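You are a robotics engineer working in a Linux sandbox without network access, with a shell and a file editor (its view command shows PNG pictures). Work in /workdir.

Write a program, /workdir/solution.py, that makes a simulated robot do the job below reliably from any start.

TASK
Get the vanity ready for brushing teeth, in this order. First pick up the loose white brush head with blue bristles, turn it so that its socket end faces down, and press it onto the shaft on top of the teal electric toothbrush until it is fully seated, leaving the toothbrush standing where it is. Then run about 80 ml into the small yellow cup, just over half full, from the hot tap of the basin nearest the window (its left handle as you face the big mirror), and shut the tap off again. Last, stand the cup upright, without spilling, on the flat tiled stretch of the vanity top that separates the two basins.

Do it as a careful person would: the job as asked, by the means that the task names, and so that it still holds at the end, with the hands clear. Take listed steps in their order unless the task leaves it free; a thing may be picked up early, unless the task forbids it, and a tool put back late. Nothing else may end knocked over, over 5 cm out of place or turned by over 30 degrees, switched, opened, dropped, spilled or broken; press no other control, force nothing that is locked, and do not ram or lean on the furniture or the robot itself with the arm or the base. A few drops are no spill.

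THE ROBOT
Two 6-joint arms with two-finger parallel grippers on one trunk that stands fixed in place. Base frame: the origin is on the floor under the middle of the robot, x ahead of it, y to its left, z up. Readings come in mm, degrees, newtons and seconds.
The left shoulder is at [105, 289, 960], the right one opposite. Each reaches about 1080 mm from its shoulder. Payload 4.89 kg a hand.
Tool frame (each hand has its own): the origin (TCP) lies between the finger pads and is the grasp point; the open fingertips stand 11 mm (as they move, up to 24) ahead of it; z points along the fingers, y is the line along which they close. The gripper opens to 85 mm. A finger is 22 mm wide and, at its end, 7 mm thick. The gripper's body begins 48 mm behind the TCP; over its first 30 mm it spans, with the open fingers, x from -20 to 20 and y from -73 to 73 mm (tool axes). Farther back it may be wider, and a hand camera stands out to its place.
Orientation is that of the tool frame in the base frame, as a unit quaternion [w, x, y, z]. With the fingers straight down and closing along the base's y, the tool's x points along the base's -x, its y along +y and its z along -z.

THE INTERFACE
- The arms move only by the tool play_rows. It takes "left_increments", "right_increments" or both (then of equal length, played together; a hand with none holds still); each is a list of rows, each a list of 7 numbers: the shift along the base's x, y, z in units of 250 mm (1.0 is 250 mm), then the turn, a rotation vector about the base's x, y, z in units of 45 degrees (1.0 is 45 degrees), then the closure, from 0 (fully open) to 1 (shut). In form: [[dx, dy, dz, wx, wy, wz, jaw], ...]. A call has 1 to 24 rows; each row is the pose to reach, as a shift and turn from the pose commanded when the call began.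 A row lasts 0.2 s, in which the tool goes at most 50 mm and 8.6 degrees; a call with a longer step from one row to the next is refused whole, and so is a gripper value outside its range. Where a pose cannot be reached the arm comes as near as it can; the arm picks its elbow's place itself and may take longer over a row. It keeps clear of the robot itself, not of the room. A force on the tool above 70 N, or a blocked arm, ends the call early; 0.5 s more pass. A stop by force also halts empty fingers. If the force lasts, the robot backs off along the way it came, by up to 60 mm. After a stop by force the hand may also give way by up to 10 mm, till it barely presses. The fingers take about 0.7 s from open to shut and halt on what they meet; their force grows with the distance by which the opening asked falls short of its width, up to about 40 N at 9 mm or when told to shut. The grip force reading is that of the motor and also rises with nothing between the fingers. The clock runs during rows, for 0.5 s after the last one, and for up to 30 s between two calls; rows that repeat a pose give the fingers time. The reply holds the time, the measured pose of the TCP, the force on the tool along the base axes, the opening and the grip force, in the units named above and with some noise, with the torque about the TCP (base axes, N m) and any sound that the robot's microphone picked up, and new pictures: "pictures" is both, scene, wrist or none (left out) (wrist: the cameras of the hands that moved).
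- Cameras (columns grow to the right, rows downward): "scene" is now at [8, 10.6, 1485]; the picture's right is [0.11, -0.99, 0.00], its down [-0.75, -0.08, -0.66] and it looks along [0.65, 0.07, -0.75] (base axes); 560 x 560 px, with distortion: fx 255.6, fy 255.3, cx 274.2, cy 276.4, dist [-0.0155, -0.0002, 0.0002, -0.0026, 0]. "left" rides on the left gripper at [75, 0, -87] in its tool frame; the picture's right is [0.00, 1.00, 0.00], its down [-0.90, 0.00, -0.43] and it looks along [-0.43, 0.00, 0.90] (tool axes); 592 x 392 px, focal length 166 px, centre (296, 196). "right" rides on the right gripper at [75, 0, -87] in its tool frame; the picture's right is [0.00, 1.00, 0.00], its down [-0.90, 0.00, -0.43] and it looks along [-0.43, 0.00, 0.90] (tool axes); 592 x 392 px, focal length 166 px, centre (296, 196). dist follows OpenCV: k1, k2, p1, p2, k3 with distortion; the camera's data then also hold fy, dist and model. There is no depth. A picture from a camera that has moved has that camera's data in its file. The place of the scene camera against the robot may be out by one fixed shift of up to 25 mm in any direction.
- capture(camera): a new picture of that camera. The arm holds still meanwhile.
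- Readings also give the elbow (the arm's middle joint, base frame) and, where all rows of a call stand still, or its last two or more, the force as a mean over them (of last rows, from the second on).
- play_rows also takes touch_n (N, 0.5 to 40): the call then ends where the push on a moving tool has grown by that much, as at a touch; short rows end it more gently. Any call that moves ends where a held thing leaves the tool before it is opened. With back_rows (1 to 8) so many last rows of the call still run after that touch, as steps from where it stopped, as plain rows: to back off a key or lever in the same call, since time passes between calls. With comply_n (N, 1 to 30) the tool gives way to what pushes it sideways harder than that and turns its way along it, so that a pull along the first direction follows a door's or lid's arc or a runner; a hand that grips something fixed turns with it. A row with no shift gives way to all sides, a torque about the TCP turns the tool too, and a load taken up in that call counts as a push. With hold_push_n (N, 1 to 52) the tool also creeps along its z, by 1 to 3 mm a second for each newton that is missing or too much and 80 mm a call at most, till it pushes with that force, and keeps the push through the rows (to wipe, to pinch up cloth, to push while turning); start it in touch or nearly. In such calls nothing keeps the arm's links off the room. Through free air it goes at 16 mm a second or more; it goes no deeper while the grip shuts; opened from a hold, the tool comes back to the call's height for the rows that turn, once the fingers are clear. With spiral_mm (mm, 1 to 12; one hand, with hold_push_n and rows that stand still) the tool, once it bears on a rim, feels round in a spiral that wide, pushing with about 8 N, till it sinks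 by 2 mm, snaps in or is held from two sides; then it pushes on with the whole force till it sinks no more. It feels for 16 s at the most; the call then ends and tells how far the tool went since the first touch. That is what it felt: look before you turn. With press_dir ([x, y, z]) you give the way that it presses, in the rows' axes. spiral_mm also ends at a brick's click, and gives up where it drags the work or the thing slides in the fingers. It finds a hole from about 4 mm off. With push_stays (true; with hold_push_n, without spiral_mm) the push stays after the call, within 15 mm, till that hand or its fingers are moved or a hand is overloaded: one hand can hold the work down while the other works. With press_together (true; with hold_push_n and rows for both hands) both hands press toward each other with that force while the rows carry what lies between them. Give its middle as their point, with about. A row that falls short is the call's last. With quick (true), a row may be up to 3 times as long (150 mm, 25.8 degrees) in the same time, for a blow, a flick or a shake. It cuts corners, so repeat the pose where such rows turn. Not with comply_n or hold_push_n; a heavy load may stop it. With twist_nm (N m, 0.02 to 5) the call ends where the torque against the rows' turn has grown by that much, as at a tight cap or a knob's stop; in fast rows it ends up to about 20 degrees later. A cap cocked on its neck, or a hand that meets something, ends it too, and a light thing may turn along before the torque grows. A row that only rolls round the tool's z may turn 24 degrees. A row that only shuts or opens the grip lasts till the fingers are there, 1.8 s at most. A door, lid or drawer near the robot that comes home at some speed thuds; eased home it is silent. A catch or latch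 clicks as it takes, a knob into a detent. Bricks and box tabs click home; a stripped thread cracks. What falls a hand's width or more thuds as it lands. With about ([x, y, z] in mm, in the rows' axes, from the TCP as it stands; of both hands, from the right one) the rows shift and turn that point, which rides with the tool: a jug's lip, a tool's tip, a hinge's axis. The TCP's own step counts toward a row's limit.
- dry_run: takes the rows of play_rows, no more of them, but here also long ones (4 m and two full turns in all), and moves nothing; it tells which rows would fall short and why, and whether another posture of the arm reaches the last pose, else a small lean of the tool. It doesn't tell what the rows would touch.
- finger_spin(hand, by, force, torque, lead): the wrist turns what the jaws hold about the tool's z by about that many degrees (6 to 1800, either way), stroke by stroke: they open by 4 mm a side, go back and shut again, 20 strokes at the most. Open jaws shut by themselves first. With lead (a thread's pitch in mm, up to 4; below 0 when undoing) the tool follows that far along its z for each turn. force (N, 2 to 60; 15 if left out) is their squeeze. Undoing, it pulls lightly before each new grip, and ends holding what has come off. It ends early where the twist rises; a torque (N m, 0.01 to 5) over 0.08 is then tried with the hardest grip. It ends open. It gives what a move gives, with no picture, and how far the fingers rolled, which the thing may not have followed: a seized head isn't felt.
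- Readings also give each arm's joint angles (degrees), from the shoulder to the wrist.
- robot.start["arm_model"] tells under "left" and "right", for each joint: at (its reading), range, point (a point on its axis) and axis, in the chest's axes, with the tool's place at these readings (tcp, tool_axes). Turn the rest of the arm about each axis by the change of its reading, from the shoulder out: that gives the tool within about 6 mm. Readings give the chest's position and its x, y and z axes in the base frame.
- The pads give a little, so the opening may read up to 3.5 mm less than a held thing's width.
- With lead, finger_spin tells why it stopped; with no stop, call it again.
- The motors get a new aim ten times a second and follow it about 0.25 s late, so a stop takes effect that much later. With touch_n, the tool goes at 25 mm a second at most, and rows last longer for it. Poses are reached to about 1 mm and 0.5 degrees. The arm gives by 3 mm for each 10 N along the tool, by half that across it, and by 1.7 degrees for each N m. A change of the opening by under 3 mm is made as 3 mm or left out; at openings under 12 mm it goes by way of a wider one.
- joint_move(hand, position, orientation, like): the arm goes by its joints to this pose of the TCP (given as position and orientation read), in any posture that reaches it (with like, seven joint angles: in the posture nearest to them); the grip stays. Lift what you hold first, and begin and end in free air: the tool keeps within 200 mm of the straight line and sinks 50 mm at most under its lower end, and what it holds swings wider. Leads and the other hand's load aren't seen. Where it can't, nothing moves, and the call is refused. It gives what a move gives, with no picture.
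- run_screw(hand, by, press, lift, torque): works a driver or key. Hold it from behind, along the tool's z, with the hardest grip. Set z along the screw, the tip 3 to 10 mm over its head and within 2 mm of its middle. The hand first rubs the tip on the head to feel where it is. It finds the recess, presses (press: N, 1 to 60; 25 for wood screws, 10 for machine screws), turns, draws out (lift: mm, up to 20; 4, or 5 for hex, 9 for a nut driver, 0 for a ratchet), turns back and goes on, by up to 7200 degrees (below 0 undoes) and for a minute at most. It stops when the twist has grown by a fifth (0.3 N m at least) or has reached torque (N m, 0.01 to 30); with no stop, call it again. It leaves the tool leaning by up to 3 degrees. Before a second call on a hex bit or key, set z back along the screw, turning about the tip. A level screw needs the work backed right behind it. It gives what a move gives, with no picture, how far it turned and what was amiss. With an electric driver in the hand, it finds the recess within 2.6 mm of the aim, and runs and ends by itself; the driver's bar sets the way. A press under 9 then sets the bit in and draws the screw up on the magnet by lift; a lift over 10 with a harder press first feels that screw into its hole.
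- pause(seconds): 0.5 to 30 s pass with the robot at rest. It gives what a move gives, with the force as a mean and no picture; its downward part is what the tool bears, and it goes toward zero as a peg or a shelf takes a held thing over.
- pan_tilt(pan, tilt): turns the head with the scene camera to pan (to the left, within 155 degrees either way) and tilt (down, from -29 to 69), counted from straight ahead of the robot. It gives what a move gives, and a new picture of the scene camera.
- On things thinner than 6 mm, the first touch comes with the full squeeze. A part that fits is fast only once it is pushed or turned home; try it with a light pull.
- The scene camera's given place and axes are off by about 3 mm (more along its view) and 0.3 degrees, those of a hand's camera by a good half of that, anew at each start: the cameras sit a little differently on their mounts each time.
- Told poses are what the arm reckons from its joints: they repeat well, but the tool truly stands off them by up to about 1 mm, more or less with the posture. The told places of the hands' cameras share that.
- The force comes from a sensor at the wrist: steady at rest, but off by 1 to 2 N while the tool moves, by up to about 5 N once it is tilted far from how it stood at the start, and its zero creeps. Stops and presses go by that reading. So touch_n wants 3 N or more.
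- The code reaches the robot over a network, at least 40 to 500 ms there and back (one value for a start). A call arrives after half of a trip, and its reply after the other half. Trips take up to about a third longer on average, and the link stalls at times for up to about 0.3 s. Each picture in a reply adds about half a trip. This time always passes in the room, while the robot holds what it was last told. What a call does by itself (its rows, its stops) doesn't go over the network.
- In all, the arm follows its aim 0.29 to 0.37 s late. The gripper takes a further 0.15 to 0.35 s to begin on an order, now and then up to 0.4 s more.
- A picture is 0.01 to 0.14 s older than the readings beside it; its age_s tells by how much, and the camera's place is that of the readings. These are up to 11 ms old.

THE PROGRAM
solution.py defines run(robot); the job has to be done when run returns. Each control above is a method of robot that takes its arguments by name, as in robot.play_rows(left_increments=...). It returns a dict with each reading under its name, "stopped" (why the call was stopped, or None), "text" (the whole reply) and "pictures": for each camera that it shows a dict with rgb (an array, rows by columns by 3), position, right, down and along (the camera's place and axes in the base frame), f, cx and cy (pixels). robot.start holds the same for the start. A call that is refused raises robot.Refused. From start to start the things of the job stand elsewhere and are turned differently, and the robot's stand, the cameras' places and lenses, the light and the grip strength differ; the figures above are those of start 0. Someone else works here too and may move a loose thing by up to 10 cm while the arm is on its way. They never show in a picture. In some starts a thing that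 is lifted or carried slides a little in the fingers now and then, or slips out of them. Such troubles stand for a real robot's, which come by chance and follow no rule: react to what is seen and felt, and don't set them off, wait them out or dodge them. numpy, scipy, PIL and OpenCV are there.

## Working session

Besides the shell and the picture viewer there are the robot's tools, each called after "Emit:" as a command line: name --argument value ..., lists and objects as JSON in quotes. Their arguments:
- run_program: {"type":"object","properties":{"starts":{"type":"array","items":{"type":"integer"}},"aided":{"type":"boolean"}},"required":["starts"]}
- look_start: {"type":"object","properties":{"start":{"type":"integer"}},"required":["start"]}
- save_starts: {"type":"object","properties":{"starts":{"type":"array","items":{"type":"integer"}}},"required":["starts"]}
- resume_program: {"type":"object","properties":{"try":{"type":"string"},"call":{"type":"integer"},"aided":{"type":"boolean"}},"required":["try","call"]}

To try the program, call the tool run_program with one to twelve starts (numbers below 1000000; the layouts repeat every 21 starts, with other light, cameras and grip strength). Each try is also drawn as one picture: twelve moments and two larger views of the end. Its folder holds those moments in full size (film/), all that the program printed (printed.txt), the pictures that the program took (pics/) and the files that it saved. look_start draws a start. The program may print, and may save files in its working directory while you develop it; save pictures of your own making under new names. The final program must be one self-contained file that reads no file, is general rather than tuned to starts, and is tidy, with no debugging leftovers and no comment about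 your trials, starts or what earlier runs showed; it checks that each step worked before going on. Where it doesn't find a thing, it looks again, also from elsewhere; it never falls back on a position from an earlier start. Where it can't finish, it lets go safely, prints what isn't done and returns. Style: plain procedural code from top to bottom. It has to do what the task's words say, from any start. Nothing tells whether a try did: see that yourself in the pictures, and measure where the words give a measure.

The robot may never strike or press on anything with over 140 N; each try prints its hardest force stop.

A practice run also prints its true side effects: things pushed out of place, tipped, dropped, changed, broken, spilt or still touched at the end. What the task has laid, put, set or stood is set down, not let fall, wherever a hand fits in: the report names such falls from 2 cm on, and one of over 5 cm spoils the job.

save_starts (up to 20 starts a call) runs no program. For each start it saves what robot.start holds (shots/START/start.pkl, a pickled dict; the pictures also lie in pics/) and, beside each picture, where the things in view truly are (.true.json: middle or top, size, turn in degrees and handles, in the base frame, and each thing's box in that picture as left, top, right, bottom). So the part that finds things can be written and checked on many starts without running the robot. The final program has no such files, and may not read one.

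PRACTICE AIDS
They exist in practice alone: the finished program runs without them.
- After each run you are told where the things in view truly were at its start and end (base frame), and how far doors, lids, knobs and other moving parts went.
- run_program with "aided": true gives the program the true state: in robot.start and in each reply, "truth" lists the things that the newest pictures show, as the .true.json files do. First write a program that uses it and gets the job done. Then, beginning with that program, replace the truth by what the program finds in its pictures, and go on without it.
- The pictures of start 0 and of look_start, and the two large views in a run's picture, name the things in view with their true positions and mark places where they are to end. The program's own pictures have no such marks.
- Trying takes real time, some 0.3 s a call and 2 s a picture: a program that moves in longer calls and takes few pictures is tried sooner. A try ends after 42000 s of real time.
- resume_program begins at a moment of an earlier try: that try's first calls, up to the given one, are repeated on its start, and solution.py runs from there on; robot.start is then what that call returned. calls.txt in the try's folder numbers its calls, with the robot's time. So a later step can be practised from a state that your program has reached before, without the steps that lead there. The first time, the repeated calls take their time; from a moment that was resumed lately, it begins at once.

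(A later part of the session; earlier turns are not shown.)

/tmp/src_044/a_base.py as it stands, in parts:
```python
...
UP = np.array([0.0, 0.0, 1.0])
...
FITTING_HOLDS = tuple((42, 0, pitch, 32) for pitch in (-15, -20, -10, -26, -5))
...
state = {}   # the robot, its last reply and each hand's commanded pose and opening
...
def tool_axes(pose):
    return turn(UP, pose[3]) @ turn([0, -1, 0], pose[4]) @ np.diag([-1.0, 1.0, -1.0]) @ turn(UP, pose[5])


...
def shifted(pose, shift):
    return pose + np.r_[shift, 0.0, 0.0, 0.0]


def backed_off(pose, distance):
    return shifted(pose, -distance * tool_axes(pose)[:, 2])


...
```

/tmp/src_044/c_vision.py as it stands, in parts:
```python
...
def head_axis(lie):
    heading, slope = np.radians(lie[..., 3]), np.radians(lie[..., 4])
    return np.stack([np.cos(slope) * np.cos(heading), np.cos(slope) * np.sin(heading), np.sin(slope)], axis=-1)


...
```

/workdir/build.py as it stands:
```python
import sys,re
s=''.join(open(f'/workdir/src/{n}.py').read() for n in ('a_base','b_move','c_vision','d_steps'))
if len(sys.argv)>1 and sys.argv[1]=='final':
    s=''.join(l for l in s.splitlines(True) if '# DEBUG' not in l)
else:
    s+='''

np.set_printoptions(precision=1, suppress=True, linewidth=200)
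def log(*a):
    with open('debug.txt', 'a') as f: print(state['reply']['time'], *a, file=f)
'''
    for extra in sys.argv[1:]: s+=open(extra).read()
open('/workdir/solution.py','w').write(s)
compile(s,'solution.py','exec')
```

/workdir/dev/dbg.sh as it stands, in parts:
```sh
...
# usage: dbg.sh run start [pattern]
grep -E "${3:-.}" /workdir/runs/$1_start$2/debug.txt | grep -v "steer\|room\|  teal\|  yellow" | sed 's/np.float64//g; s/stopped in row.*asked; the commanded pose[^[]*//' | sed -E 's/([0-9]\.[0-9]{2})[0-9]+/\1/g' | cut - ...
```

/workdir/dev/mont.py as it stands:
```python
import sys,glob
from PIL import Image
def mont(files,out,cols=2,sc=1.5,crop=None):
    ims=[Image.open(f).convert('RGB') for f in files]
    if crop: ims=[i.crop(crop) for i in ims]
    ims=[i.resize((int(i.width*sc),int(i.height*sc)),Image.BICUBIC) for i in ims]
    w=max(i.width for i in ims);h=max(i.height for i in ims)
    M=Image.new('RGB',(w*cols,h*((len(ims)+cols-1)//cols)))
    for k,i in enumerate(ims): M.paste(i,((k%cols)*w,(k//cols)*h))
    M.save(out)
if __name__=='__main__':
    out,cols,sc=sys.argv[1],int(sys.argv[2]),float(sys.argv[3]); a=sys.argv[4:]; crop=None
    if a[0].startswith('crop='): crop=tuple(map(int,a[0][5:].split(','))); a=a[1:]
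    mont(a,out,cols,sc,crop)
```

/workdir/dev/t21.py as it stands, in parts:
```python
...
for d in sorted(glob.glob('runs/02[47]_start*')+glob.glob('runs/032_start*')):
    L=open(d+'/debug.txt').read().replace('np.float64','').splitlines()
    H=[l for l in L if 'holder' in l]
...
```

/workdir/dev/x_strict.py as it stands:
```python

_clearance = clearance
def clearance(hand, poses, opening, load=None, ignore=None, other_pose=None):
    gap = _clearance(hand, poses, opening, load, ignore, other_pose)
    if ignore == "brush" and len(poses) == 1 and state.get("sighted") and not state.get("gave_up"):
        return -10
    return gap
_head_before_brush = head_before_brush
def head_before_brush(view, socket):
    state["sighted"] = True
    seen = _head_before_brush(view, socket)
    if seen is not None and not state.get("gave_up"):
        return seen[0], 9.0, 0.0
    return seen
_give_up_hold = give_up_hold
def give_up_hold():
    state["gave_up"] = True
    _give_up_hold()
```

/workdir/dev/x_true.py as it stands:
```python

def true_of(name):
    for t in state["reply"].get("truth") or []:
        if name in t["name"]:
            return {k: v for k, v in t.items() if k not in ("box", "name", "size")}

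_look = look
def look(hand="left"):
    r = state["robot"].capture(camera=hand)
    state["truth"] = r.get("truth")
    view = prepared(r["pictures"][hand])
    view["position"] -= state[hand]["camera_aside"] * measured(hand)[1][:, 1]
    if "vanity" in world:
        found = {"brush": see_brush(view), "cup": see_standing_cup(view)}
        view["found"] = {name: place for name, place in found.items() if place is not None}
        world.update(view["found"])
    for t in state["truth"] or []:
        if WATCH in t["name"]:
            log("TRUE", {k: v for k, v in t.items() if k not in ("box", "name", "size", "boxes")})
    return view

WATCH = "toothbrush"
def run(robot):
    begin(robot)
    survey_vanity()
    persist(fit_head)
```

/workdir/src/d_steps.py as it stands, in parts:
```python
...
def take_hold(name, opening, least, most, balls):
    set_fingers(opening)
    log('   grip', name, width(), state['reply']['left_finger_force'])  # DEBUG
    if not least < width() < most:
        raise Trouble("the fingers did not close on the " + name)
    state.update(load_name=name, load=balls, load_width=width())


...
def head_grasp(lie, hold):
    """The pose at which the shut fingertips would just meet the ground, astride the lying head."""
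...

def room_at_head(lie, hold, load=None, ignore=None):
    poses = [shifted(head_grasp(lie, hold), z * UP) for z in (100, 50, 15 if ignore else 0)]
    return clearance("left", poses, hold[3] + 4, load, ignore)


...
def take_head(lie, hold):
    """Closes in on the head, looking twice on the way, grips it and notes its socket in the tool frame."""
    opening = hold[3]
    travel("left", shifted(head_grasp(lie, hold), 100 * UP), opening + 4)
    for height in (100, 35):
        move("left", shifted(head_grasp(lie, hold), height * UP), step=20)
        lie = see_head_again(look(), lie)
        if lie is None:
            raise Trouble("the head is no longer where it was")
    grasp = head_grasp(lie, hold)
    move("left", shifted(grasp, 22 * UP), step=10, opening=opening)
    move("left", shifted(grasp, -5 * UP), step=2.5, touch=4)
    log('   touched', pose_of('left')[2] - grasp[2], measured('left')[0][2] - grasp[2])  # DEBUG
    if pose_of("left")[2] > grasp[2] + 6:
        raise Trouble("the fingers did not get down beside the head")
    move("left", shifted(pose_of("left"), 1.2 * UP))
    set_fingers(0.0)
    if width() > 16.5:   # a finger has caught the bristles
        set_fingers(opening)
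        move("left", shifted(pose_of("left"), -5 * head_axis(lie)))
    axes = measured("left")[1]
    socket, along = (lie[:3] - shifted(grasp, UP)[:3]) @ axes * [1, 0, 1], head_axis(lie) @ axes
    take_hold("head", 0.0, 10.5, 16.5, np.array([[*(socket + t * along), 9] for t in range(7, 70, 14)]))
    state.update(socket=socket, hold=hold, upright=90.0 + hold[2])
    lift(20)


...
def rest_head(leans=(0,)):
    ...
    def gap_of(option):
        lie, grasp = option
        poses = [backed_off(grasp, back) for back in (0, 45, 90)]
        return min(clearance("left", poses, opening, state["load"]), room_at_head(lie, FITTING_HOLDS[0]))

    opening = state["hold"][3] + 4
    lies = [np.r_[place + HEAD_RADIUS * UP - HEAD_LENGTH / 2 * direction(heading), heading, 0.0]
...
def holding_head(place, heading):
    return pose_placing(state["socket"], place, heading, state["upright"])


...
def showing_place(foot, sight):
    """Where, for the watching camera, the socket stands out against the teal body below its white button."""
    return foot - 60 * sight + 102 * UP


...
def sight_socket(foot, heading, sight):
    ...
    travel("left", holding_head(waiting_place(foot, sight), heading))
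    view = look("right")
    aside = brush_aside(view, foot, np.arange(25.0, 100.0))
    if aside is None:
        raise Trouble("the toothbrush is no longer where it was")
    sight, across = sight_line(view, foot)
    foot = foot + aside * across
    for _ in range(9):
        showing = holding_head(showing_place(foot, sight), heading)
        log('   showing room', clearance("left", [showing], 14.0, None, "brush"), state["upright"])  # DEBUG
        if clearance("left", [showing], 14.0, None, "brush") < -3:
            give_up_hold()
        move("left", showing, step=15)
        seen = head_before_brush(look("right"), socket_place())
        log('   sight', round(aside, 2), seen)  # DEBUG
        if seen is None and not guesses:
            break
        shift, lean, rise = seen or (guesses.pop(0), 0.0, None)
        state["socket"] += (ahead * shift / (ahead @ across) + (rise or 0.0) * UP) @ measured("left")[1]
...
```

Emit:
run_program --starts '[308,300,303,305]' --aided true

```text
start 308: the program ran to its end; ended at 180 s after 119 calls; force stops 0; side effects: none; picture: runs/051_start308/film.png
truly, at the start (base frame, mm): electric toothbrush middle [700.0, 195.0, 996.0], turned -11.0 degrees; rinse cup middle [757.0, 83.0, 948.0], turned -162.0 degrees; vanity top top [670.0, -60.0, 913.0], turned 0.0 degrees; grey cleaning cloth middle [479.0, 337.0, 926.0], its own corners [[375.0, 253.0, 867.0], [620.0, 289.0, 933.0], [617.0, 368.0, 895.0], [363.0, 414.0, 874.0]], 36% lying open; orange cleaning cloth middle [577.0, -101.0, 945.0], its own corners [[544.0, -234.0, 916.0], [692.0, -111.0, 916.0], [634.0, -11.0, 916.0], [444.0, -50.0, 916.0]], 57% lying open; worn toothbrush head middle [565.0, 187.0, 920.0], turned 90.0 degrees
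truly, at the end (base frame, mm): electric toothbrush middle [700.0, 195.0, 996.0], turned -11.0 degrees; rinse cup middle [757.0, 83.0, 948.0], turned -162.0 degrees; vanity top top [670.0, -60.0, 913.0], turned 0.0 degrees; worn toothbrush head middle [699.0, 193.0, 1098.0], turned -32.0 degrees; electric toothbrush start button middle [697.0, 179.0, 1013.0], slid to -0.0 (shut 0.0, open 2.0); grey cleaning cloth middle [479.0, 337.0, 926.0], its own corners [[375.0, 253.0, 867.0], [620.0, 289.0, 933.0], [617.0, 368.0, 895.0], [363.0, 414.0, 874.0]], 36% lying open; window side cold tap middle [838.0, 424.0, 959.0], turned to 0.0 degrees (shut 0.0, open 80.0); orange cleaning cloth middle [577.0, -101.0, 945.0], its own corners [[544.0, -234.0, 916.0], [692.0, -111.0, 916.0], [634.0, -11.0, 916.0], [444.0, -50.0, 916.0]], 57% lying open; window side drain stopper middle [635.0, 515.0, 801.0], slid to 0.0 (shut 0.0, open 8.0)
truly, parts that move: window side cold tap turns from 0 (shut) to 80 (open) degrees: 0 at the start, 0 to 0 on the way, 0 at the end; window side hot tap turns from 0 (shut) to 80 (open) degrees: 0 at the start, 0 to 0 on the way, 0 at the end; electric toothbrush start button slides from 0 (shut) to 2 (open) mm: -0 at the start, -0 to -0 on the way, -0 at the end; dish soap bottle lid turns from 0 (shut) to 150 (open) degrees: -0 at the start, -0 to -0 on the way, -0 at the end; window side drain stopper slides from 0 (shut) to 8 (open) mm: 0 at the start, 0 to 0 on the way, 0 at the end; window side top vanity drawer slides from 0 (shut) to 350 (open) mm: 0 at the start, 0 to 0 on the way, 0 at the end; window side drain lift rod slides from 0 (shut) to 24 (open) mm: -0 at the start, -0 to -0 on the way, -0 at the end
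Trouble: the hold on the head left the arm no room

start 300: the program ran to its end; ended at 163 s after 96 calls; force stops 0; side effects: none; picture: runs/051_start300/film.png
truly, at the start (base frame, mm): electric toothbrush middle [539.0, 87.0, 996.0], turned 76.0 degrees; rinse cup middle [867.0, 164.0, 948.0], turned 39.0 degrees; vanity top top [720.0, -10.0, 913.0], turned 0.0 degrees; grey cleaning cloth middle [529.0, 387.0, 926.0], its own corners [[425.0, 303.0, 867.0], [670.0, 339.0, 933.0], [667.0, 418.0, 895.0], [413.0, 464.0, 874.0]], 36% lying open; orange cleaning cloth middle [627.0, -51.0, 945.0], its own corners [[594.0, -184.0, 916.0], [742.0, -61.0, 916.0], [684.0, 39.0, 916.0], [494.0, 0.0, 916.0]], 57% lying open; worn toothbrush head middle [615.0, 237.0, 920.0], turned 90.0 degrees
truly, at the end (base frame, mm): electric toothbrush middle [539.0, 86.0, 996.0], turned 76.0 degrees; rinse cup middle [867.0, 164.0, 948.0], turned 39.0 degrees; vanity top top [720.0, -10.0, 913.0], turned 0.0 degrees; worn toothbrush head middle [538.0, 84.0, 1098.0], turned -39.0 degrees; orange cleaning cloth middle [627.0, -51.0, 945.0], its own corners [[594.0, -184.0, 916.0], [742.0, -61.0, 916.0], [684.0, 39.0, 916.0], [494.0, 0.0, 916.0]], 57% lying open; grey cleaning cloth middle [529.0, 387.0, 926.0], its own corners [[425.0, 303.0, 867.0], [670.0, 339.0, 933.0], [667.0, 418.0, 895.0], [413.0, 464.0, 874.0]], 36% lying open; dish soap bottle lid middle [730.0, -262.0, 1107.0], turned to -0.0 degrees (shut 0.0, open 150.0); dish soap bottle middle [731.0, -262.0, 1008.0], turned -62.0 degrees
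truly, parts that move: dish soap bottle lid turns from 0 (shut) to 150 (open) degrees: -0 at the start, -0 to -0 on the way, -0 at the end; window side cold tap turns from 0 (shut) to 80 (open) degrees: 0 at the start, 0 to 0 on the way, 0 at the end; electric toothbrush start button slides from 0 (shut) to 2 (open) mm: -0 at the start, -0 to -0 on the way, -0 at the end; window side drain stopper slides from 0 (shut) to 8 (open) mm: 0 at the start, 0 to 0 on the way, 0 at the end; window side top vanity drawer slides from 0 (shut) to 350 (open) mm: 0 at the start, 0 to 0 on the way, 0 at the end; window side drain lift rod slides from 0 (shut) to 24 (open) mm: -0 at the start, -0 to -0 on the way, -0 at the end
Trouble: the hold on the head left the arm no room

start 303: the program ran to its end; ended at 265 s after 156 calls; force stops 0; side effects: none; picture: runs/051_start303/film.png
truly, at the start (base frame, mm): electric toothbrush middle [466.0, 81.0, 996.0], turned -48.0 degrees; rinse cup middle [761.0, 260.0, 948.0], turned -127.0 degrees; vanity top top [670.0, -10.0, 913.0], turned 0.0 degrees; orange cleaning cloth middle [577.0, -51.0, 945.0], its own corners [[544.0, -184.0, 916.0], [692.0, -61.0, 916.0], [634.0, 39.0, 916.0], [444.0, 0.0, 916.0]], 57% lying open; grey cleaning cloth middle [479.0, 387.0, 926.0], its own corners [[375.0, 303.0, 867.0], [620.0, 339.0, 933.0], [617.0, 418.0, 895.0], [363.0, 464.0, 874.0]], 36% lying open; worn toothbrush head middle [565.0, 237.0, 920.0], turned 90.0 degrees
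truly, at the end (base frame, mm): electric toothbrush middle [466.0, 81.0, 996.0], turned -48.0 degrees; rinse cup middle [761.0, 260.0, 948.0], turned -127.0 degrees; vanity top top [670.0, -10.0, 913.0], turned 0.0 degrees; worn toothbrush head middle [468.0, 82.0, 1098.0], turned 126.0 degrees; electric toothbrush start button middle [454.0, 70.0, 1013.0], slid to -0.0 (shut 0.0, open 2.0); orange cleaning cloth middle [569.0, -47.0, 943.0], its own corners [[544.0, -184.0, 916.0], [692.0, -62.0, 917.0], [622.0, 60.0, 916.0], [425.0, -9.0, 916.0]], 64% lying open; grey cleaning cloth middle [479.0, 387.0, 926.0], its own corners [[375.0, 303.0, 867.0], [620.0, 339.0, 933.0], [617.0, 418.0, 895.0], [363.0, 464.0, 874.0]], 36% lying open; dish soap bottle lid middle [751.0, -262.0, 1107.0], turned to -0.0 degrees (shut 0.0, open 150.0)
truly, parts that move: dish soap bottle lid turns from 0 (shut) to 150 (open) degrees: -0 at the start, -0 to -0 on the way, -0 at the end; window side cold tap turns from 0 (shut) to 80 (open) degrees: 0 at the start, 0 to 0 on the way, 0 at the end; window side drain stopper slides from 0 (shut) to 8 (open) mm: 0 at the start, 0 to 0 on the way, 0 at the end; window side top vanity drawer slides from 0 (shut) to 350 (open) mm: 0 at the start, 0 to 0 on the way, 0 at the end; electric toothbrush start button slides from 0 (shut) to 2 (open) mm: -0 at the start, -0 to -0 on the way, -0 at the end; window side hot tap turns from 0 (shut) to 80 (open) degrees: 0 at the start, 0 to 0 on the way, 0 at the end; window side drain lift rod slides from 0 (shut) to 24 (open) mm: -0 at the start, -0 to -0 on the way, -0 at the end
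Trouble: stopped in row 6 (left hand): the held thing left the tool; the commanded pose is now the measured one
Trouble: the hold on the head left the arm no room

start 305: the program ran to its end; ended at 394 s after 214 calls; force stops 0; side effects: none; picture: runs/051_start305/film.png
truly, at the start (base frame, mm): electric toothbrush middle [511.0, 123.0, 996.0], turned -160.0 degrees; rinse cup middle [793.0, 149.0, 948.0], turned -76.0 degrees; vanity top top [670.0, -60.0, 913.0], turned 0.0 degrees; orange cleaning cloth middle [577.0, -101.0, 945.0], its own corners [[544.0, -234.0, 916.0], [692.0, -111.0, 916.0], [634.0, -11.0, 916.0], [444.0, -50.0, 916.0]], 57% lying open; grey cleaning cloth middle [479.0, 337.0, 926.0], its own corners [[375.0, 253.0, 867.0], [620.0, 289.0, 933.0], [617.0, 368.0, 895.0], [363.0, 414.0, 874.0]], 36% lying open; worn toothbrush head middle [565.0, 187.0, 920.0], turned 90.0 degrees
truly, at the end (base frame, mm): electric toothbrush middle [512.0, 122.0, 996.0], turned -161.0 degrees; rinse cup middle [793.0, 149.0, 948.0], turned -76.0 degrees; worn toothbrush head middle [511.0, 124.0, 1098.0], turned -159.0 degrees; electric toothbrush start button middle [507.0, 137.0, 1013.0], slid to -0.0 (shut 0.0, open 2.0); grey cleaning cloth middle [479.0, 337.0, 926.0], its own corners [[375.0, 253.0, 867.0], [620.0, 289.0, 933.0], [617.0, 368.0, 895.0], [363.0, 414.0, 874.0]], 36% lying open; orange cleaning cloth middle [579.0, -102.0, 944.0], its own corners [[542.0, -235.0, 916.0], [693.0, -110.0, 916.0], [646.0, -13.0, 916.0], [442.0, -50.0, 916.0]], 59% lying open; dish soap bottle lid middle [762.0, -312.0, 1107.0], turned to -0.0 degrees (shut 0.0, open 150.0)
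truly, parts that move: dish soap bottle lid turns from 0 (shut) to 150 (open) degrees: -0 at the start, -0 to -0 on the way, -0 at the end; window side cold tap turns from 0 (shut) to 80 (open) degrees: 0 at the start, 0 to 0 on the way, 0 at the end; window side hot tap turns from 0 (shut) to 80 (open) degrees: 0 at the start, 0 to 0 on the way, 0 at the end; electric toothbrush start button slides from 0 (shut) to 2 (open) mm: -0 at the start, -0 to -0 on the way, -0 at the end; window side drain stopper slides from 0 (shut) to 8 (open) mm: 0 at the start, 0 to 0 on the way, 0 at the end; window side top vanity drawer slides from 0 (shut) to 350 (open) mm: 0 at the start, 0 to 0 on the way, 0 at the end; window side drain lift rod slides from 0 (shut) to 24 (open) mm: -0 at the start, -0 to -0 on the way, -0 at the end; window side safety outlet test button slides from 0 (shut) to 2 (open) mm: -0 at the start, -0 to -0 on the way, -0 at the end
Trouble: the hold on the head left the arm no room
Trouble: stopped in row 8 (left hand): the held thing left the tool; the commanded pose is now the measured one
Trouble: stopped in row 20 (left hand): the held thing left the tool; the commanded pose is now the measured one
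Trouble: the head did not show its bristles
```

```bash
cd /workdir && python build.py final && for R in runs/051_*; do echo $R; grep "showing room\|set down\|head hold\|holder\|poke\|sank\|snap\|stop" $R/debug.txt | sed 's/np.float64//g; s/stopped in row.*asked; the commanded pose[^[]*//' | sed -E 's/([0-9]\.[0-9]{2})[0-9]+/\1/g' | cut -c1-130; done
```

```text
runs/051_start300
22.3    head hold [582.  240.6 920.   -0.9   0. ] (42, 0, -15, 32)
34.5 stop left [629.1 239.7 938. ] [-1.3, 0.1, 0.0]
50.4    showing room 56.59 75.0
52.9    showing room -10 84.00
67.1 stop left [633.4 132.9 945.9] [-0.4, 0.3, 0.1]
67.1    set down 7.92
102.2    head hold [591.3 131.1 920.    1.    0. ] (42, 0, -15, 32)
114.0 stop left [637.4 131.1 937.6] [-0.9, -0.1, -0.3]
130.2    showing room 56.51 75.0
136.8    holder -0.58 [540.1  85.7 913. ] [43.2  0.  32.1] 75.0
143.9 stop left [ 526.2  100.2 1123.2] [-0.1, 1.5, -3.1]
143.9    poke [0. 0. 0.] [-0.6 -0.4 -5.3] -3.0 [-0.1, 1.5, -3.1]
149.7    sank 6.14
152.0    push 1112.2 [-0.3, 2.6, 12.9] ['heard: snap']
runs/051_start303
17.6    head hold [525.8 241.  920.   -0.9   0. ] (42, 0, -15, 32)
28.9 stop left [575.8 239.4 938.9] [0.4, -0.1, 1.3]
42.1 stop left stopped in row 6 (left hand): the held thing left the tool; the commanded pose is now the measured one [510.1 184.1
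67.7    head hold [463.6 271.2 920.   24.6   0. ] (25, 0, 0, 24)
79.1 stop left [490.3 281.2 937.3] [-0.9, -0.4, 0.8]
91.2 stop left [563.  192.6 938.4] [-1.3, -0.4, 1.5]
91.2    set down 1.32
114.0    head hold [534.6 194.6 920.   -2.1   0. ] (42, 0, -15, 32)
125.8 stop left [582.9 192.1 938.9] [-0.8, 0.1, 1.8]
141.8    showing room 55.38 75.0
144.3    showing room -10 84.00
165.5 stop left [572.2  82.2 945.7] [-0.8, 0.4, -0.1]
165.5    set down 7.69
196.9    head hold [570.1  43.3 920.   88.4   0. ] (42, 0, -15, 32)
210.7 stop left [571.3  90.8 939. ] [0.1, 1.2, 0.7]
231.5    showing room 55.46 75.0
233.9    showing room 62.89 75.0
239.6    holder -0.73 [466.8  79.  913. ] [46.  -0.  34.5] 75.0
246.7 stop left [ 452.1   95.1 1126.4] [1.8, 3.7, -2.1]
246.7    poke [0. 0. 0.] [-0.   0.6 -5.4] -0.5 [1.8, 3.7, -2.1]
252.2    sank 5.96
254.4    push 1115.2 [1.4, 4.9, 15.4] ['heard: snap']
runs/051_start305
19.4    head hold [528.1 191.5 920.   -1.    0. ] (42, 0, -15, 32)
30.8 stop left [578.8 189.6 937.9] [-1.1, 0.2, 0.7]
47.4    showing room 56.80 75.0
49.9    showing room -10 84.00
67.8 stop left [570.3  72.7 944.8] [-0.4, 0.3, -0.6]
67.8    set down 6.75
101.4    head hold [568.3 119.3 920.  -86.9   0. ] (42, 0, -15, 32)
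115.7 stop left [571.4  71.2 937.8] [-0.7, 0.5, 1.0]
126.8 stop left stopped in row 8 (left hand): the held thing left the tool; the commanded pose is now the measured one [ 529.2   4
153.8    head hold [ 477.9  119.6  920.  -109.5    0. ] (25, 180, 20, 24)
167.6 stop left [469.3  93.7 938.6] [-0.9, 1.0, 0.4]
182.7 stop left stopped in row 20 (left hand): the held thing left the tool; the commanded pose is now the measured one [ 561.9   
282.8 stop left [635.5  93.4 937.8] [-1.5, -1.0, 0.3]
282.8    set down -0.32
318.4    head hold [588.6  92.2 920.  -50.1   0. ] (42, 0, -15, 32)
331.8 stop left [618.2  55.2 937.8] [-1.7, 0.0, 1.1]
350.0    showing room 56.53 75.0
352.6    showing room 56.79 75.0
358.8    holder -0.10 [514.4 119.5 913. ] [39.2  0.  35.1] 75.0
375.7 stop left [ 498.1  136.3 1120.2] [-0.8, 2.8, -3.9]
375.7    poke [0. 0. 0.] [-0.  -0.1 -5.7] -3.3 [-0.8, 2.8, -3.9]
381.6    sank 7.49
382.8    push 1109.2 [-2.1, 1.2, 7.5] ['heard: snap']
runs/051_start308
16.1    head hold [528.7 187.1 920.    0.5   0. ] (42, 0, -15, 32)
25.7 stop left [577.4 188.9 938. ] [0.1, 0.8, 1.6]
44.9    showing room 27.80 75.0
47.0    showing room -10 84.00
59.6 stop left [639.7 121.8 946.3] [-0.3, -0.2, 0.5]
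59.6    set down 8.16
87.9    head hold [637.4 164.6 920.  -86.6   0. ] (42, 0, -15, 32)
101.2 stop left [637.6 117.5 937.9] [-0.1, -0.5, 1.4]
117.5    showing room 27.69 75.0
119.6    showing room 33.74 75.0
124.7    holder -2.05 [698.  191.8 913. ] [45.7  0.  33. ] 75.0
138.8 stop left [ 684.5  207.1 1126.8] [2.3, -1.4, 0.4]
138.8    poke [0. 0. 0.] [-0.7 -0.3 -3.2] -1.1 [2.3, -1.4, 0.4]
140.8    sank 0.10
146.1 stop left [ 685.8  206.4 1126.8] [1.7, -1.5, 0.0]
146.1    poke [ 0.9 -0.9  0. ] [ 0.6 -1.  -3.2] -1.4 [1.7, -1.5, 0.0]
148.0    sank 0.18
155.3 stop left [ 684.   208.4 1126.5] [2.2, -1.2, 0.5]
155.3    poke [-0.9  0.9  0. ] [-1.1  1.  -3.5] -1.2 [2.2, -1.2, 0.5]
157.3    sank 0.00
164.2 stop left [ 686.3  208.7 1121.3] [1.8, -1.4, -0.9]
164.2    poke [0.9 0.9 0. ] [ 1.1  1.3 -8.7] -1.1 [1.8, -1.4, -0.9]
169.2    sank 6.48
170.1    push 1110.7 [2.4, -0.9, 9.0] ['heard: snap']
```

```bash
cd /workdir && grep -c DEBUG solution.py; wc -l solution.py; ls runs/051_start303/film; python dev/mont.py /tmp/m.png 4 1.5 crop=220,110,450,270 runs/051_start303/film/*.png; grep "way\|room\|clutter" runs/051_start303/debug.txt | sed 's/np.float64//g' | cut -c1-100 | tr '\n' ';'
```

```text
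0
1675 solution.py
00_0s.png
01_18s.png
02_35s.png
03_55s.png
04_74s.png
05_94s.png
06_104s.png
07_126s.png
08_161s.png
09_190s.png
10_230s.png
11_265s.png
13.6 clutter [118  11];17.6    room 34.0;36.5    room 55.3;39.5    way 133 18 474 [20. 20.] 1116.0;67.7    room 10.9;86.7    room 24.3;86.7    way 8 7 131 [20. 20.] 964.0;114.0    room 34.0;133.7    room 55.4;136.5    way 120 18 482 [20. 20.] 1116.0;141.8    showing room 55.38531546199465 75.0;144.3    showing room -10 84.00146132439477;147.5    room 9.4;147.5    way 2897 34 868 [20. 15.] 1061.0;196.9    room 31.9;218.3    room 55.5;221.2    way 590 30 824 [18. 20.] 1116.0;231.5    showing room 55.46816793624407 75.0;233.9    showing room 62.89603124364248 75.0;
```

View /tmp/m.png

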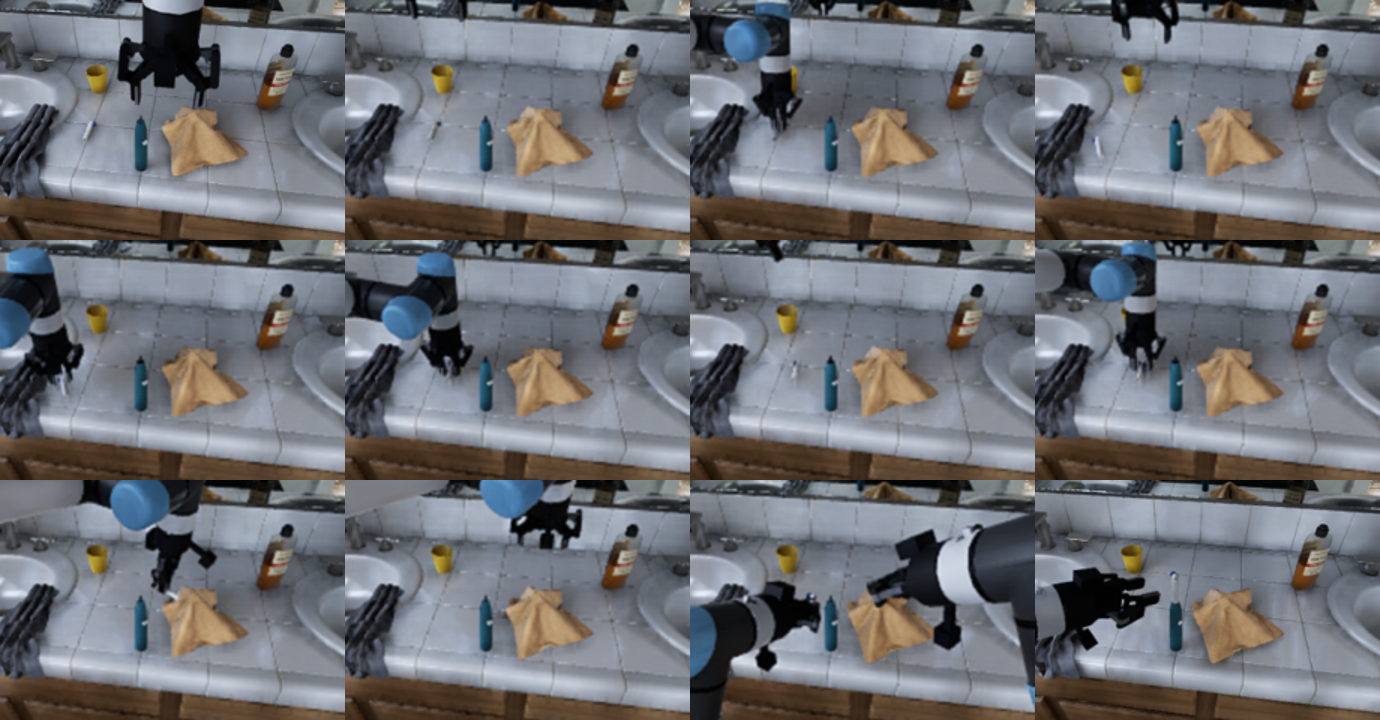

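```bash
cd /workdir && python - <<'E'
p='src/d_steps.py'
s=open(p).read()
def rep(a,b):
    global s
    assert s.count(a)==1,a
    s=s.replace(a,b)
rep('''def room_at_head(lie, hold, load=None, ignore=None):
    poses = [shifted(head_grasp(lie, hold), z * UP) for z in (100, 50, 15 if ignore else 0)]
    return clearance("left", poses, hold[3] + 4, load, ignore)
''','''def head_balls(socket, along):
    return np.array([[*(socket + distance * along), 9] for distance in range(7, 70, 14)])


def room_at_head(lie, hold, ignore=None):
    poses = [shifted(head_grasp(lie, hold), z * UP) for z in (100, 50, 15 if ignore else 0)]
    return clearance("left", poses, hold[3] + 4, None, ignore)
''')
rep('''    socket, along = (lie[:3] - shifted(grasp, UP)[:3]) @ axes * [1, 0, 1], head_axis(lie) @ axes
    take_hold("head", 0.0, 10.5, 16.5, np.array([[*(socket + t * along), 9] for t in range(7, 70, 14)]))
''','''    socket = (lie[:3] - shifted(grasp, UP)[:3]) @ axes * [1, 0, 1]
    take_hold("head", 0.0, 10.5, 16.5, head_balls(socket, head_axis(lie) @ axes))
''')
rep('''        poses = [backed_off(grasp, back) for back in (0, 45, 90)]
        return min(clearance("left", poses, opening, state["load"]), room_at_head(lie, FITTING_HOLDS[0]))
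''','''        poses = [backed_off(grasp, back) for back in (0, 45, 90)]
        load = head_balls((lie[:3] - grasp[:3]) @ tool_axes(grasp), head_axis(lie) @ tool_axes(grasp))
        return min(clearance("left", poses, opening, load), room_at_head(lie, FITTING_HOLDS[0]))
''')
rep('''        showing = holding_head(showing_place(foot, sight), heading)
''','''        showing = holding_head(showing_place(foot, sight), heading)
        state["load"] = head_balls(state["socket"], UP @ tool_axes(showing))
''')
open(p,'w').write(s)
E
grep -n "room_at_head(" src/*.py; python build.py dev/x_true.py dev/x_strict.py && echo ok
```

```text
src/d_steps.py:280:def room_at_head(lie, hold, ignore=None):
src/d_steps.py:287:    hold = roomiest(options, lambda hold: room_at_head(lie, hold), 4.0)
src/d_steps.py:289:        grazing = [hold for hold in options if hold not in FITTING_HOLDS and room_at_head(lie, hold, ignore="low") > 0]
src/d_steps.py:290:        hold = max(grazing, key=lambda hold: room_at_head(lie, hold) - abs(hold[2]) / 4, default=None)
src/d_steps.py:345:        return min(clearance("left", poses, opening, load), room_at_head(lie, FITTING_HOLDS[0]))
ok
```

Emit:
run_program --starts '[303,305,310]' --aided true

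```text
start 303: the program ran to its end; ended at 268 s after 161 calls; force stops 0; side effects: none; picture: runs/052_start303/film.png
truly, at the start (base frame, mm): electric toothbrush middle [466.0, 81.0, 996.0], turned -48.0 degrees; rinse cup middle [761.0, 260.0, 948.0], turned -127.0 degrees; vanity top top [670.0, -10.0, 913.0], turned 0.0 degrees; orange cleaning cloth middle [577.0, -51.0, 945.0], its own corners [[544.0, -184.0, 916.0], [692.0, -61.0, 916.0], [634.0, 39.0, 916.0], [444.0, 0.0, 916.0]], 57% lying open; grey cleaning cloth middle [479.0, 387.0, 926.0], its own corners [[375.0, 303.0, 867.0], [620.0, 339.0, 933.0], [617.0, 418.0, 895.0], [363.0, 464.0, 874.0]], 36% lying open; worn toothbrush head middle [565.0, 237.0, 920.0], turned 90.0 degrees
truly, at the end (base frame, mm): electric toothbrush middle [466.0, 81.0, 996.0], turned -47.0 degrees; rinse cup middle [761.0, 260.0, 948.0], turned -127.0 degrees; vanity top top [670.0, -10.0, 913.0], turned 0.0 degrees; worn toothbrush head middle [463.0, 82.0, 1098.0], turned -113.0 degrees; electric toothbrush start button middle [455.0, 70.0, 1013.0], slid to -0.0 (shut 0.0, open 2.0); orange cleaning cloth middle [577.0, -51.0, 945.0], its own corners [[544.0, -184.0, 916.0], [692.0, -61.0, 916.0], [634.0, 39.0, 916.0], [444.0, 0.0, 916.0]], 57% lying open; grey cleaning cloth middle [479.0, 387.0, 926.0], its own corners [[375.0, 303.0, 867.0], [620.0, 339.0, 933.0], [617.0, 418.0, 895.0], [363.0, 464.0, 874.0]], 36% lying open; dish soap bottle lid middle [751.0, -262.0, 1107.0], turned to -0.0 degrees (shut 0.0, open 150.0)
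truly, parts that move: dish soap bottle lid turns from 0 (shut) to 150 (open) degrees: -0 at the start, -0 to -0 on the way, -0 at the end; window side cold tap turns from 0 (shut) to 80 (open) degrees: 0 at the start, 0 to 0 on the way, 0 at the end; window side drain stopper slides from 0 (shut) to 8 (open) mm: 0 at the start, 0 to 0 on the way, 0 at the end; window side top vanity drawer slides from 0 (shut) to 350 (open) mm: 0 at the start, 0 to 0 on the way, 0 at the end; electric toothbrush start button slides from 0 (shut) to 2 (open) mm: -0 at the start, -0 to -0 on the way, -0 at the end; window side drain lift rod slides from 0 (shut) to 24 (open) mm: -0 at the start, -0 to -0 on the way, -0 at the end
Trouble: the hold on the head left the arm no room
Trouble: stopped in row 14 (left hand): the held thing left the tool; the commanded pose is now the measured one
Trouble: stopped in row 6 (left hand): the held thing left the tool; the commanded pose is now the measured one

start 305: the program ran to its end; ended at 157 s after 89 calls; force stops 0; side effects: none; picture: runs/052_start305/film.png
truly, at the start (base frame, mm): electric toothbrush middle [511.0, 123.0, 996.0], turned -160.0 degrees; rinse cup middle [793.0, 149.0, 948.0], turned -76.0 degrees; vanity top top [670.0, -60.0, 913.0], turned 0.0 degrees; orange cleaning cloth middle [577.0, -101.0, 945.0], its own corners [[544.0, -234.0, 916.0], [692.0, -111.0, 916.0], [634.0, -11.0, 916.0], [444.0, -50.0, 916.0]], 57% lying open; grey cleaning cloth middle [479.0, 337.0, 926.0], its own corners [[375.0, 253.0, 867.0], [620.0, 289.0, 933.0], [617.0, 368.0, 895.0], [363.0, 414.0, 874.0]], 36% lying open; worn toothbrush head middle [565.0, 187.0, 920.0], turned 90.0 degrees
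truly, at the end (base frame, mm): electric toothbrush middle [511.0, 123.0, 996.0], turned -160.0 degrees; rinse cup middle [793.0, 149.0, 948.0], turned -76.0 degrees; worn toothbrush head middle [509.0, 124.0, 1098.0], turned -113.0 degrees; electric toothbrush start button middle [506.0, 138.0, 1013.0], slid to -0.0 (shut 0.0, open 2.0); grey cleaning cloth middle [479.0, 337.0, 926.0], its own corners [[375.0, 253.0, 867.0], [620.0, 289.0, 933.0], [617.0, 368.0, 895.0], [363.0, 414.0, 874.0]], 36% lying open; orange cleaning cloth middle [577.0, -101.0, 945.0], its own corners [[544.0, -234.0, 916.0], [692.0, -111.0, 916.0], [634.0, -11.0, 916.0], [444.0, -50.0, 916.0]], 57% lying open; dish soap bottle lid middle [762.0, -312.0, 1107.0], turned to -0.0 degrees (shut 0.0, open 150.0)
truly, parts that move: dish soap bottle lid turns from 0 (shut) to 150 (open) degrees: -0 at the start, -0 to -0 on the way, -0 at the end; window side cold tap turns from 0 (shut) to 80 (open) degrees: 0 at the start, 0 to 0 on the way, 0 at the end; window side hot tap turns from 0 (shut) to 80 (open) degrees: 0 at the start, 0 to 0 on the way, 0 at the end; electric toothbrush start button slides from 0 (shut) to 2 (open) mm: -0 at the start, -0 to -0 on the way, -0 at the end; window side drain stopper slides from 0 (shut) to 8 (open) mm: 0 at the start, 0 to 0 on the way, 0 at the end; window side top vanity drawer slides from 0 (shut) to 350 (open) mm: 0 at the start, 0 to 0 on the way, 0 at the end; window side drain lift rod slides from 0 (shut) to 24 (open) mm: -0 at the start, -0 to -0 on the way, -0 at the end
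Trouble: the hold on the head left the arm no room

start 310: the program ran to its end; ended at 157 s after 92 calls; force stops 0; side effects: none; picture: runs/052_start310/film.png
truly, at the start (base frame, mm): electric toothbrush middle [632.0, 23.0, 996.0], turned -68.0 degrees; rinse cup middle [830.0, 58.0, 948.0], turned 12.0 degrees; vanity top top [720.0, -60.0, 913.0], turned 0.0 degrees; grey cleaning cloth middle [529.0, 337.0, 926.0], its own corners [[425.0, 253.0, 867.0], [670.0, 289.0, 933.0], [667.0, 368.0, 895.0], [413.0, 414.0, 874.0]], 36% lying open; orange cleaning cloth middle [627.0, -101.0, 945.0], its own corners [[594.0, -234.0, 916.0], [742.0, -111.0, 916.0], [684.0, -11.0, 916.0], [494.0, -50.0, 916.0]], 57% lying open; worn toothbrush head middle [615.0, 187.0, 920.0], turned 90.0 degrees
truly, at the end (base frame, mm): electric toothbrush middle [632.0, 23.0, 996.0], turned -68.0 degrees; rinse cup middle [830.0, 58.0, 948.0], turned 12.0 degrees; worn toothbrush head middle [631.0, 21.0, 1098.0], turned -39.0 degrees; electric toothbrush start button middle [618.0, 18.0, 1013.0], slid to -0.0 (shut 0.0, open 2.0); orange cleaning cloth middle [627.0, -101.0, 945.0], its own corners [[594.0, -234.0, 916.0], [742.0, -111.0, 916.0], [684.0, -11.0, 916.0], [494.0, -50.0, 916.0]], 57% lying open; grey cleaning cloth middle [529.0, 337.0, 926.0], its own corners [[425.0, 253.0, 867.0], [670.0, 289.0, 933.0], [667.0, 368.0, 895.0], [413.0, 414.0, 874.0]], 36% lying open; dish soap bottle lid middle [810.0, -312.0, 1107.0], turned to -0.0 degrees (shut 0.0, open 150.0)
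truly, parts that move: dish soap bottle lid turns from 0 (shut) to 150 (open) degrees: -0 at the start, -0 to -0 on the way, -0 at the end; window side cold tap turns from 0 (shut) to 80 (open) degrees: 0 at the start, 0 to 0 on the way, 0 at the end; window side hot tap turns from 0 (shut) to 80 (open) degrees: 0 at the start, 0 to 0 on the way, 0 at the end; window side drain stopper slides from 0 (shut) to 8 (open) mm: 0 at the start, 0 to 0 on the way, 0 at the end; electric toothbrush start button slides from 0 (shut) to 2 (open) mm: -0 at the start, -0 to -0 on the way, -0 at the end; window side top vanity drawer slides from 0 (shut) to 350 (open) mm: 0 at the start, 0 to 0 on the way, 0 at the end; window side drain lift rod slides from 0 (shut) to 24 (open) mm: -0 at the start, -0 to -0 on the way, -0 at the end
Trouble: the hold on the head left the arm no room
```

```bash
cd /workdir && python build.py final && for R in runs/052_*; do echo $R; grep -A3 "showing room -10" $R/debug.txt | cut -c1-90; grep "set down\|head hold\|holder\|poke\|sank\|snap\|left the tool" $R/debug.txt | sed 's/np.float64//g; s/stopped in row.*asked; the commanded pose[^[]*//' | sed -E 's/([0-9]\.[0-9]{2})[0-9]+/\1/g' | cut -c1-110; done
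```

```text
runs/052_start303
48.3    showing room -10 84.00161550130679
51.5    room 25.3
51.5    way 329 19 538 [20. 20.] 1085.0
59.4 stop left stopped in row 5 (left hand): the force on the tool changed by as much as w
18.9    head hold [526.8 241.5 920.   -1.6   0. ] (42, 0, -15, 32)
59.4    set down 8.63
88.8    head hold [535.9 130.8 920.    0.4   0. ] (42, 0, -15, 32)
116.0 stop left stopped in row 14 (left hand): the held thing left the tool; the commanded pose is now the mea
143.1    head hold [ 555.9  213.5  920.  -121.9    0. ] (42, 0, -15, 32)
167.5 stop right stopped in row 6 (left hand): the held thing left the tool; the commanded pose is now the mea
195.8    head hold [ 540.8  214.7  920.  -112.5    0. ] (42, 0, -15, 32)
233.4    holder -1.29 [466.7  78.6 913. ] [41.2 -0.  33.3] 75.0
248.9    poke [0. 0. 0.] [-0.9  0.2 -4.3] -2.0 [1.3, 3.3, -1.5]
254.5    sank 6.18
257.8    push 1110.1 [2.1, 4.6, 18.5] ['heard: snap']
runs/052_start305
49.9    showing room -10 84.0022388316927
53.5    room 26.0
53.5    way 327 18 515 [20. 20.] 1085.0
61.4 stop left stopped in row 6 (left hand): the force on the tool changed by as much as w
19.3    head hold [528.7 192.4 920.   -2.4   0. ] (42, 0, -15, 32)
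61.4    set down 7.69
92.4    head hold [595.8  93.3 920.   -1.1   0. ] (42, 0, -15, 32)
133.7    holder -0.09 [514.4 119.5 913. ] [41.9 -0.  36.7] 75.0
138.8    poke [0. 0. 0.] [-0.5 -0.3 -5.9] -3.4 [-0.7, 1.9, -4.1]
144.7    sank 8.63
145.9    push 1111.9 [-1.5, 1.7, 9.1] ['heard: snap']
runs/052_start310
50.0    showing room -10 84.00640619329855
53.6    room 24.8
53.6    way 61 17 444 [20. 20.] 1061.0
60.4 stop left stopped in row 6 (left hand): the force on the tool changed by as much as w
19.9    head hold [578.5 192.1 920.   -1.7   0. ] (42, 0, -15, 32)
60.4    set down 7.22
92.9    head hold [587.9 140.6 920.    0.6   0. ] (42, 0, -15, 32)
130.5    holder 1.71 [634.2  25.8 913. ] [41.1 -0.  29.9] 75.0
137.8    poke [0. 0. 0.] [-0.8  0.4 -5.3] 1.5 [1.5, 1.7, 1.3]
143.6    sank 6.07
145.8    push 1111.0 [0.9, 3.2, 14.4] ['heard: snap']
```

```bash
cd /workdir && python build.py final && rm -rf /tmp/src_053 && cp -r src /tmp/src_053 && cp solution.py /tmp/solution_053.py && python -m pyflakes solution.py 2>&1 | head; grep -n "DEBUG\|log(\|open(\|truth" solution.py | head; awk 'length>120' solution.py | wc -l; diff runs/044_start300/solution.py solution.py
```

```text
python3.13: No module named pyflakes
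427:    return {"rgb": rgb, "light": np.log(rgb.mean(2) + 10), "f": picture["f"],
0
1161c1161,1165
< def room_at_head(lie, hold, load=None, ignore=None):
---
> def head_balls(socket, along):
>     return np.array([[*(socket + distance * along), 9] for distance in range(7, 70, 14)])
> 
> 
> def room_at_head(lie, hold, ignore=None):
1163c1167
<     return clearance("left", poses, hold[3] + 4, load, ignore)
---
>     return clearance("left", poses, hold[3] + 4, None, ignore)
1205,1206c1209,1210
<     socket, along = (lie[:3] - shifted(grasp, UP)[:3]) @ axes * [1, 0, 1], head_axis(lie) @ axes
<     take_hold("head", 0.0, 10.5, 16.5, np.array([[*(socket + t * along), 9] for t in range(7, 70, 14)]))
---
>     socket = (lie[:3] - shifted(grasp, UP)[:3]) @ axes * [1, 0, 1]
>     take_hold("head", 0.0, 10.5, 16.5, head_balls(socket, head_axis(lie) @ axes))
1224c1228,1229
<         return min(clearance("left", poses, opening, state["load"]), room_at_head(lie, FITTING_HOLDS[0]))
---
>         load = head_balls((lie[:3] - grasp[:3]) @ tool_axes(grasp), head_axis(lie) @ tool_axes(grasp))
>         return min(clearance("left", poses, opening, load), room_at_head(lie, FITTING_HOLDS[0]))
1357c1362,1363
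<         if clearance("right", [watch_pose(foot, watch)], 0.0) < 10:
---
>         hides_brush = np.linalg.norm(pose_of("left")[:2] - foot[:2]) < 90
>         if hides_brush or clearance("right", [watch_pose(foot, watch)], 0.0) < 10:
1367a1374,1382
> def give_up_hold():
>     """Lays down a head that has slid too far in the fingers, so that it can be taken up anew."""
>     distance, flip, _, opening = state["hold"]
>     state["hold"] = (distance, flip, state["upright"] - 90, opening)
>     travel("right", right_rest(), FULL_OPENING)
>     rest_head()
>     raise Trouble("the hold on the head left the arm no room")
> 
> 
1379c1394,1398
<         move("left", holding_head(showing_place(foot, sight), heading), step=15)
---
>         showing = holding_head(showing_place(foot, sight), heading)
>         state["load"] = head_balls(state["socket"], UP @ tool_axes(showing))
>         if clearance("left", [showing], 14.0, None, "brush") < -3:
>             give_up_hold()
>         move("left", showing, step=15)
1395c1414,1417
<     """Carries the head over the shaft, and sets the toothbrush's place right by the holding hand's camera."""
---
>     """Carries the head over the shaft, and sets the toothbrush's place right by the holding hand's camera.
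> 
>     By as much as the watching camera, which looks down aslant, saw the toothbrush too near, it saw the socket too low.
>     """
1402c1424,1426
<     return foot + sight * aside / (sight @ sight_line(view, foot)[1])
---
>     farther = aside / (sight @ sight_line(view, foot)[1])
>     state["socket"] += 0.8 * farther * UP @ measured("left")[1]
>     return foot + farther * sight
1435c1459
<         if not move("left", shifted(pose_of("left"), -20 * UP), step=1.5, touch=3.5):
---
>         if not move("left", shifted(pose_of("left"), -23 * UP), step=1.5, touch=3.5):
```

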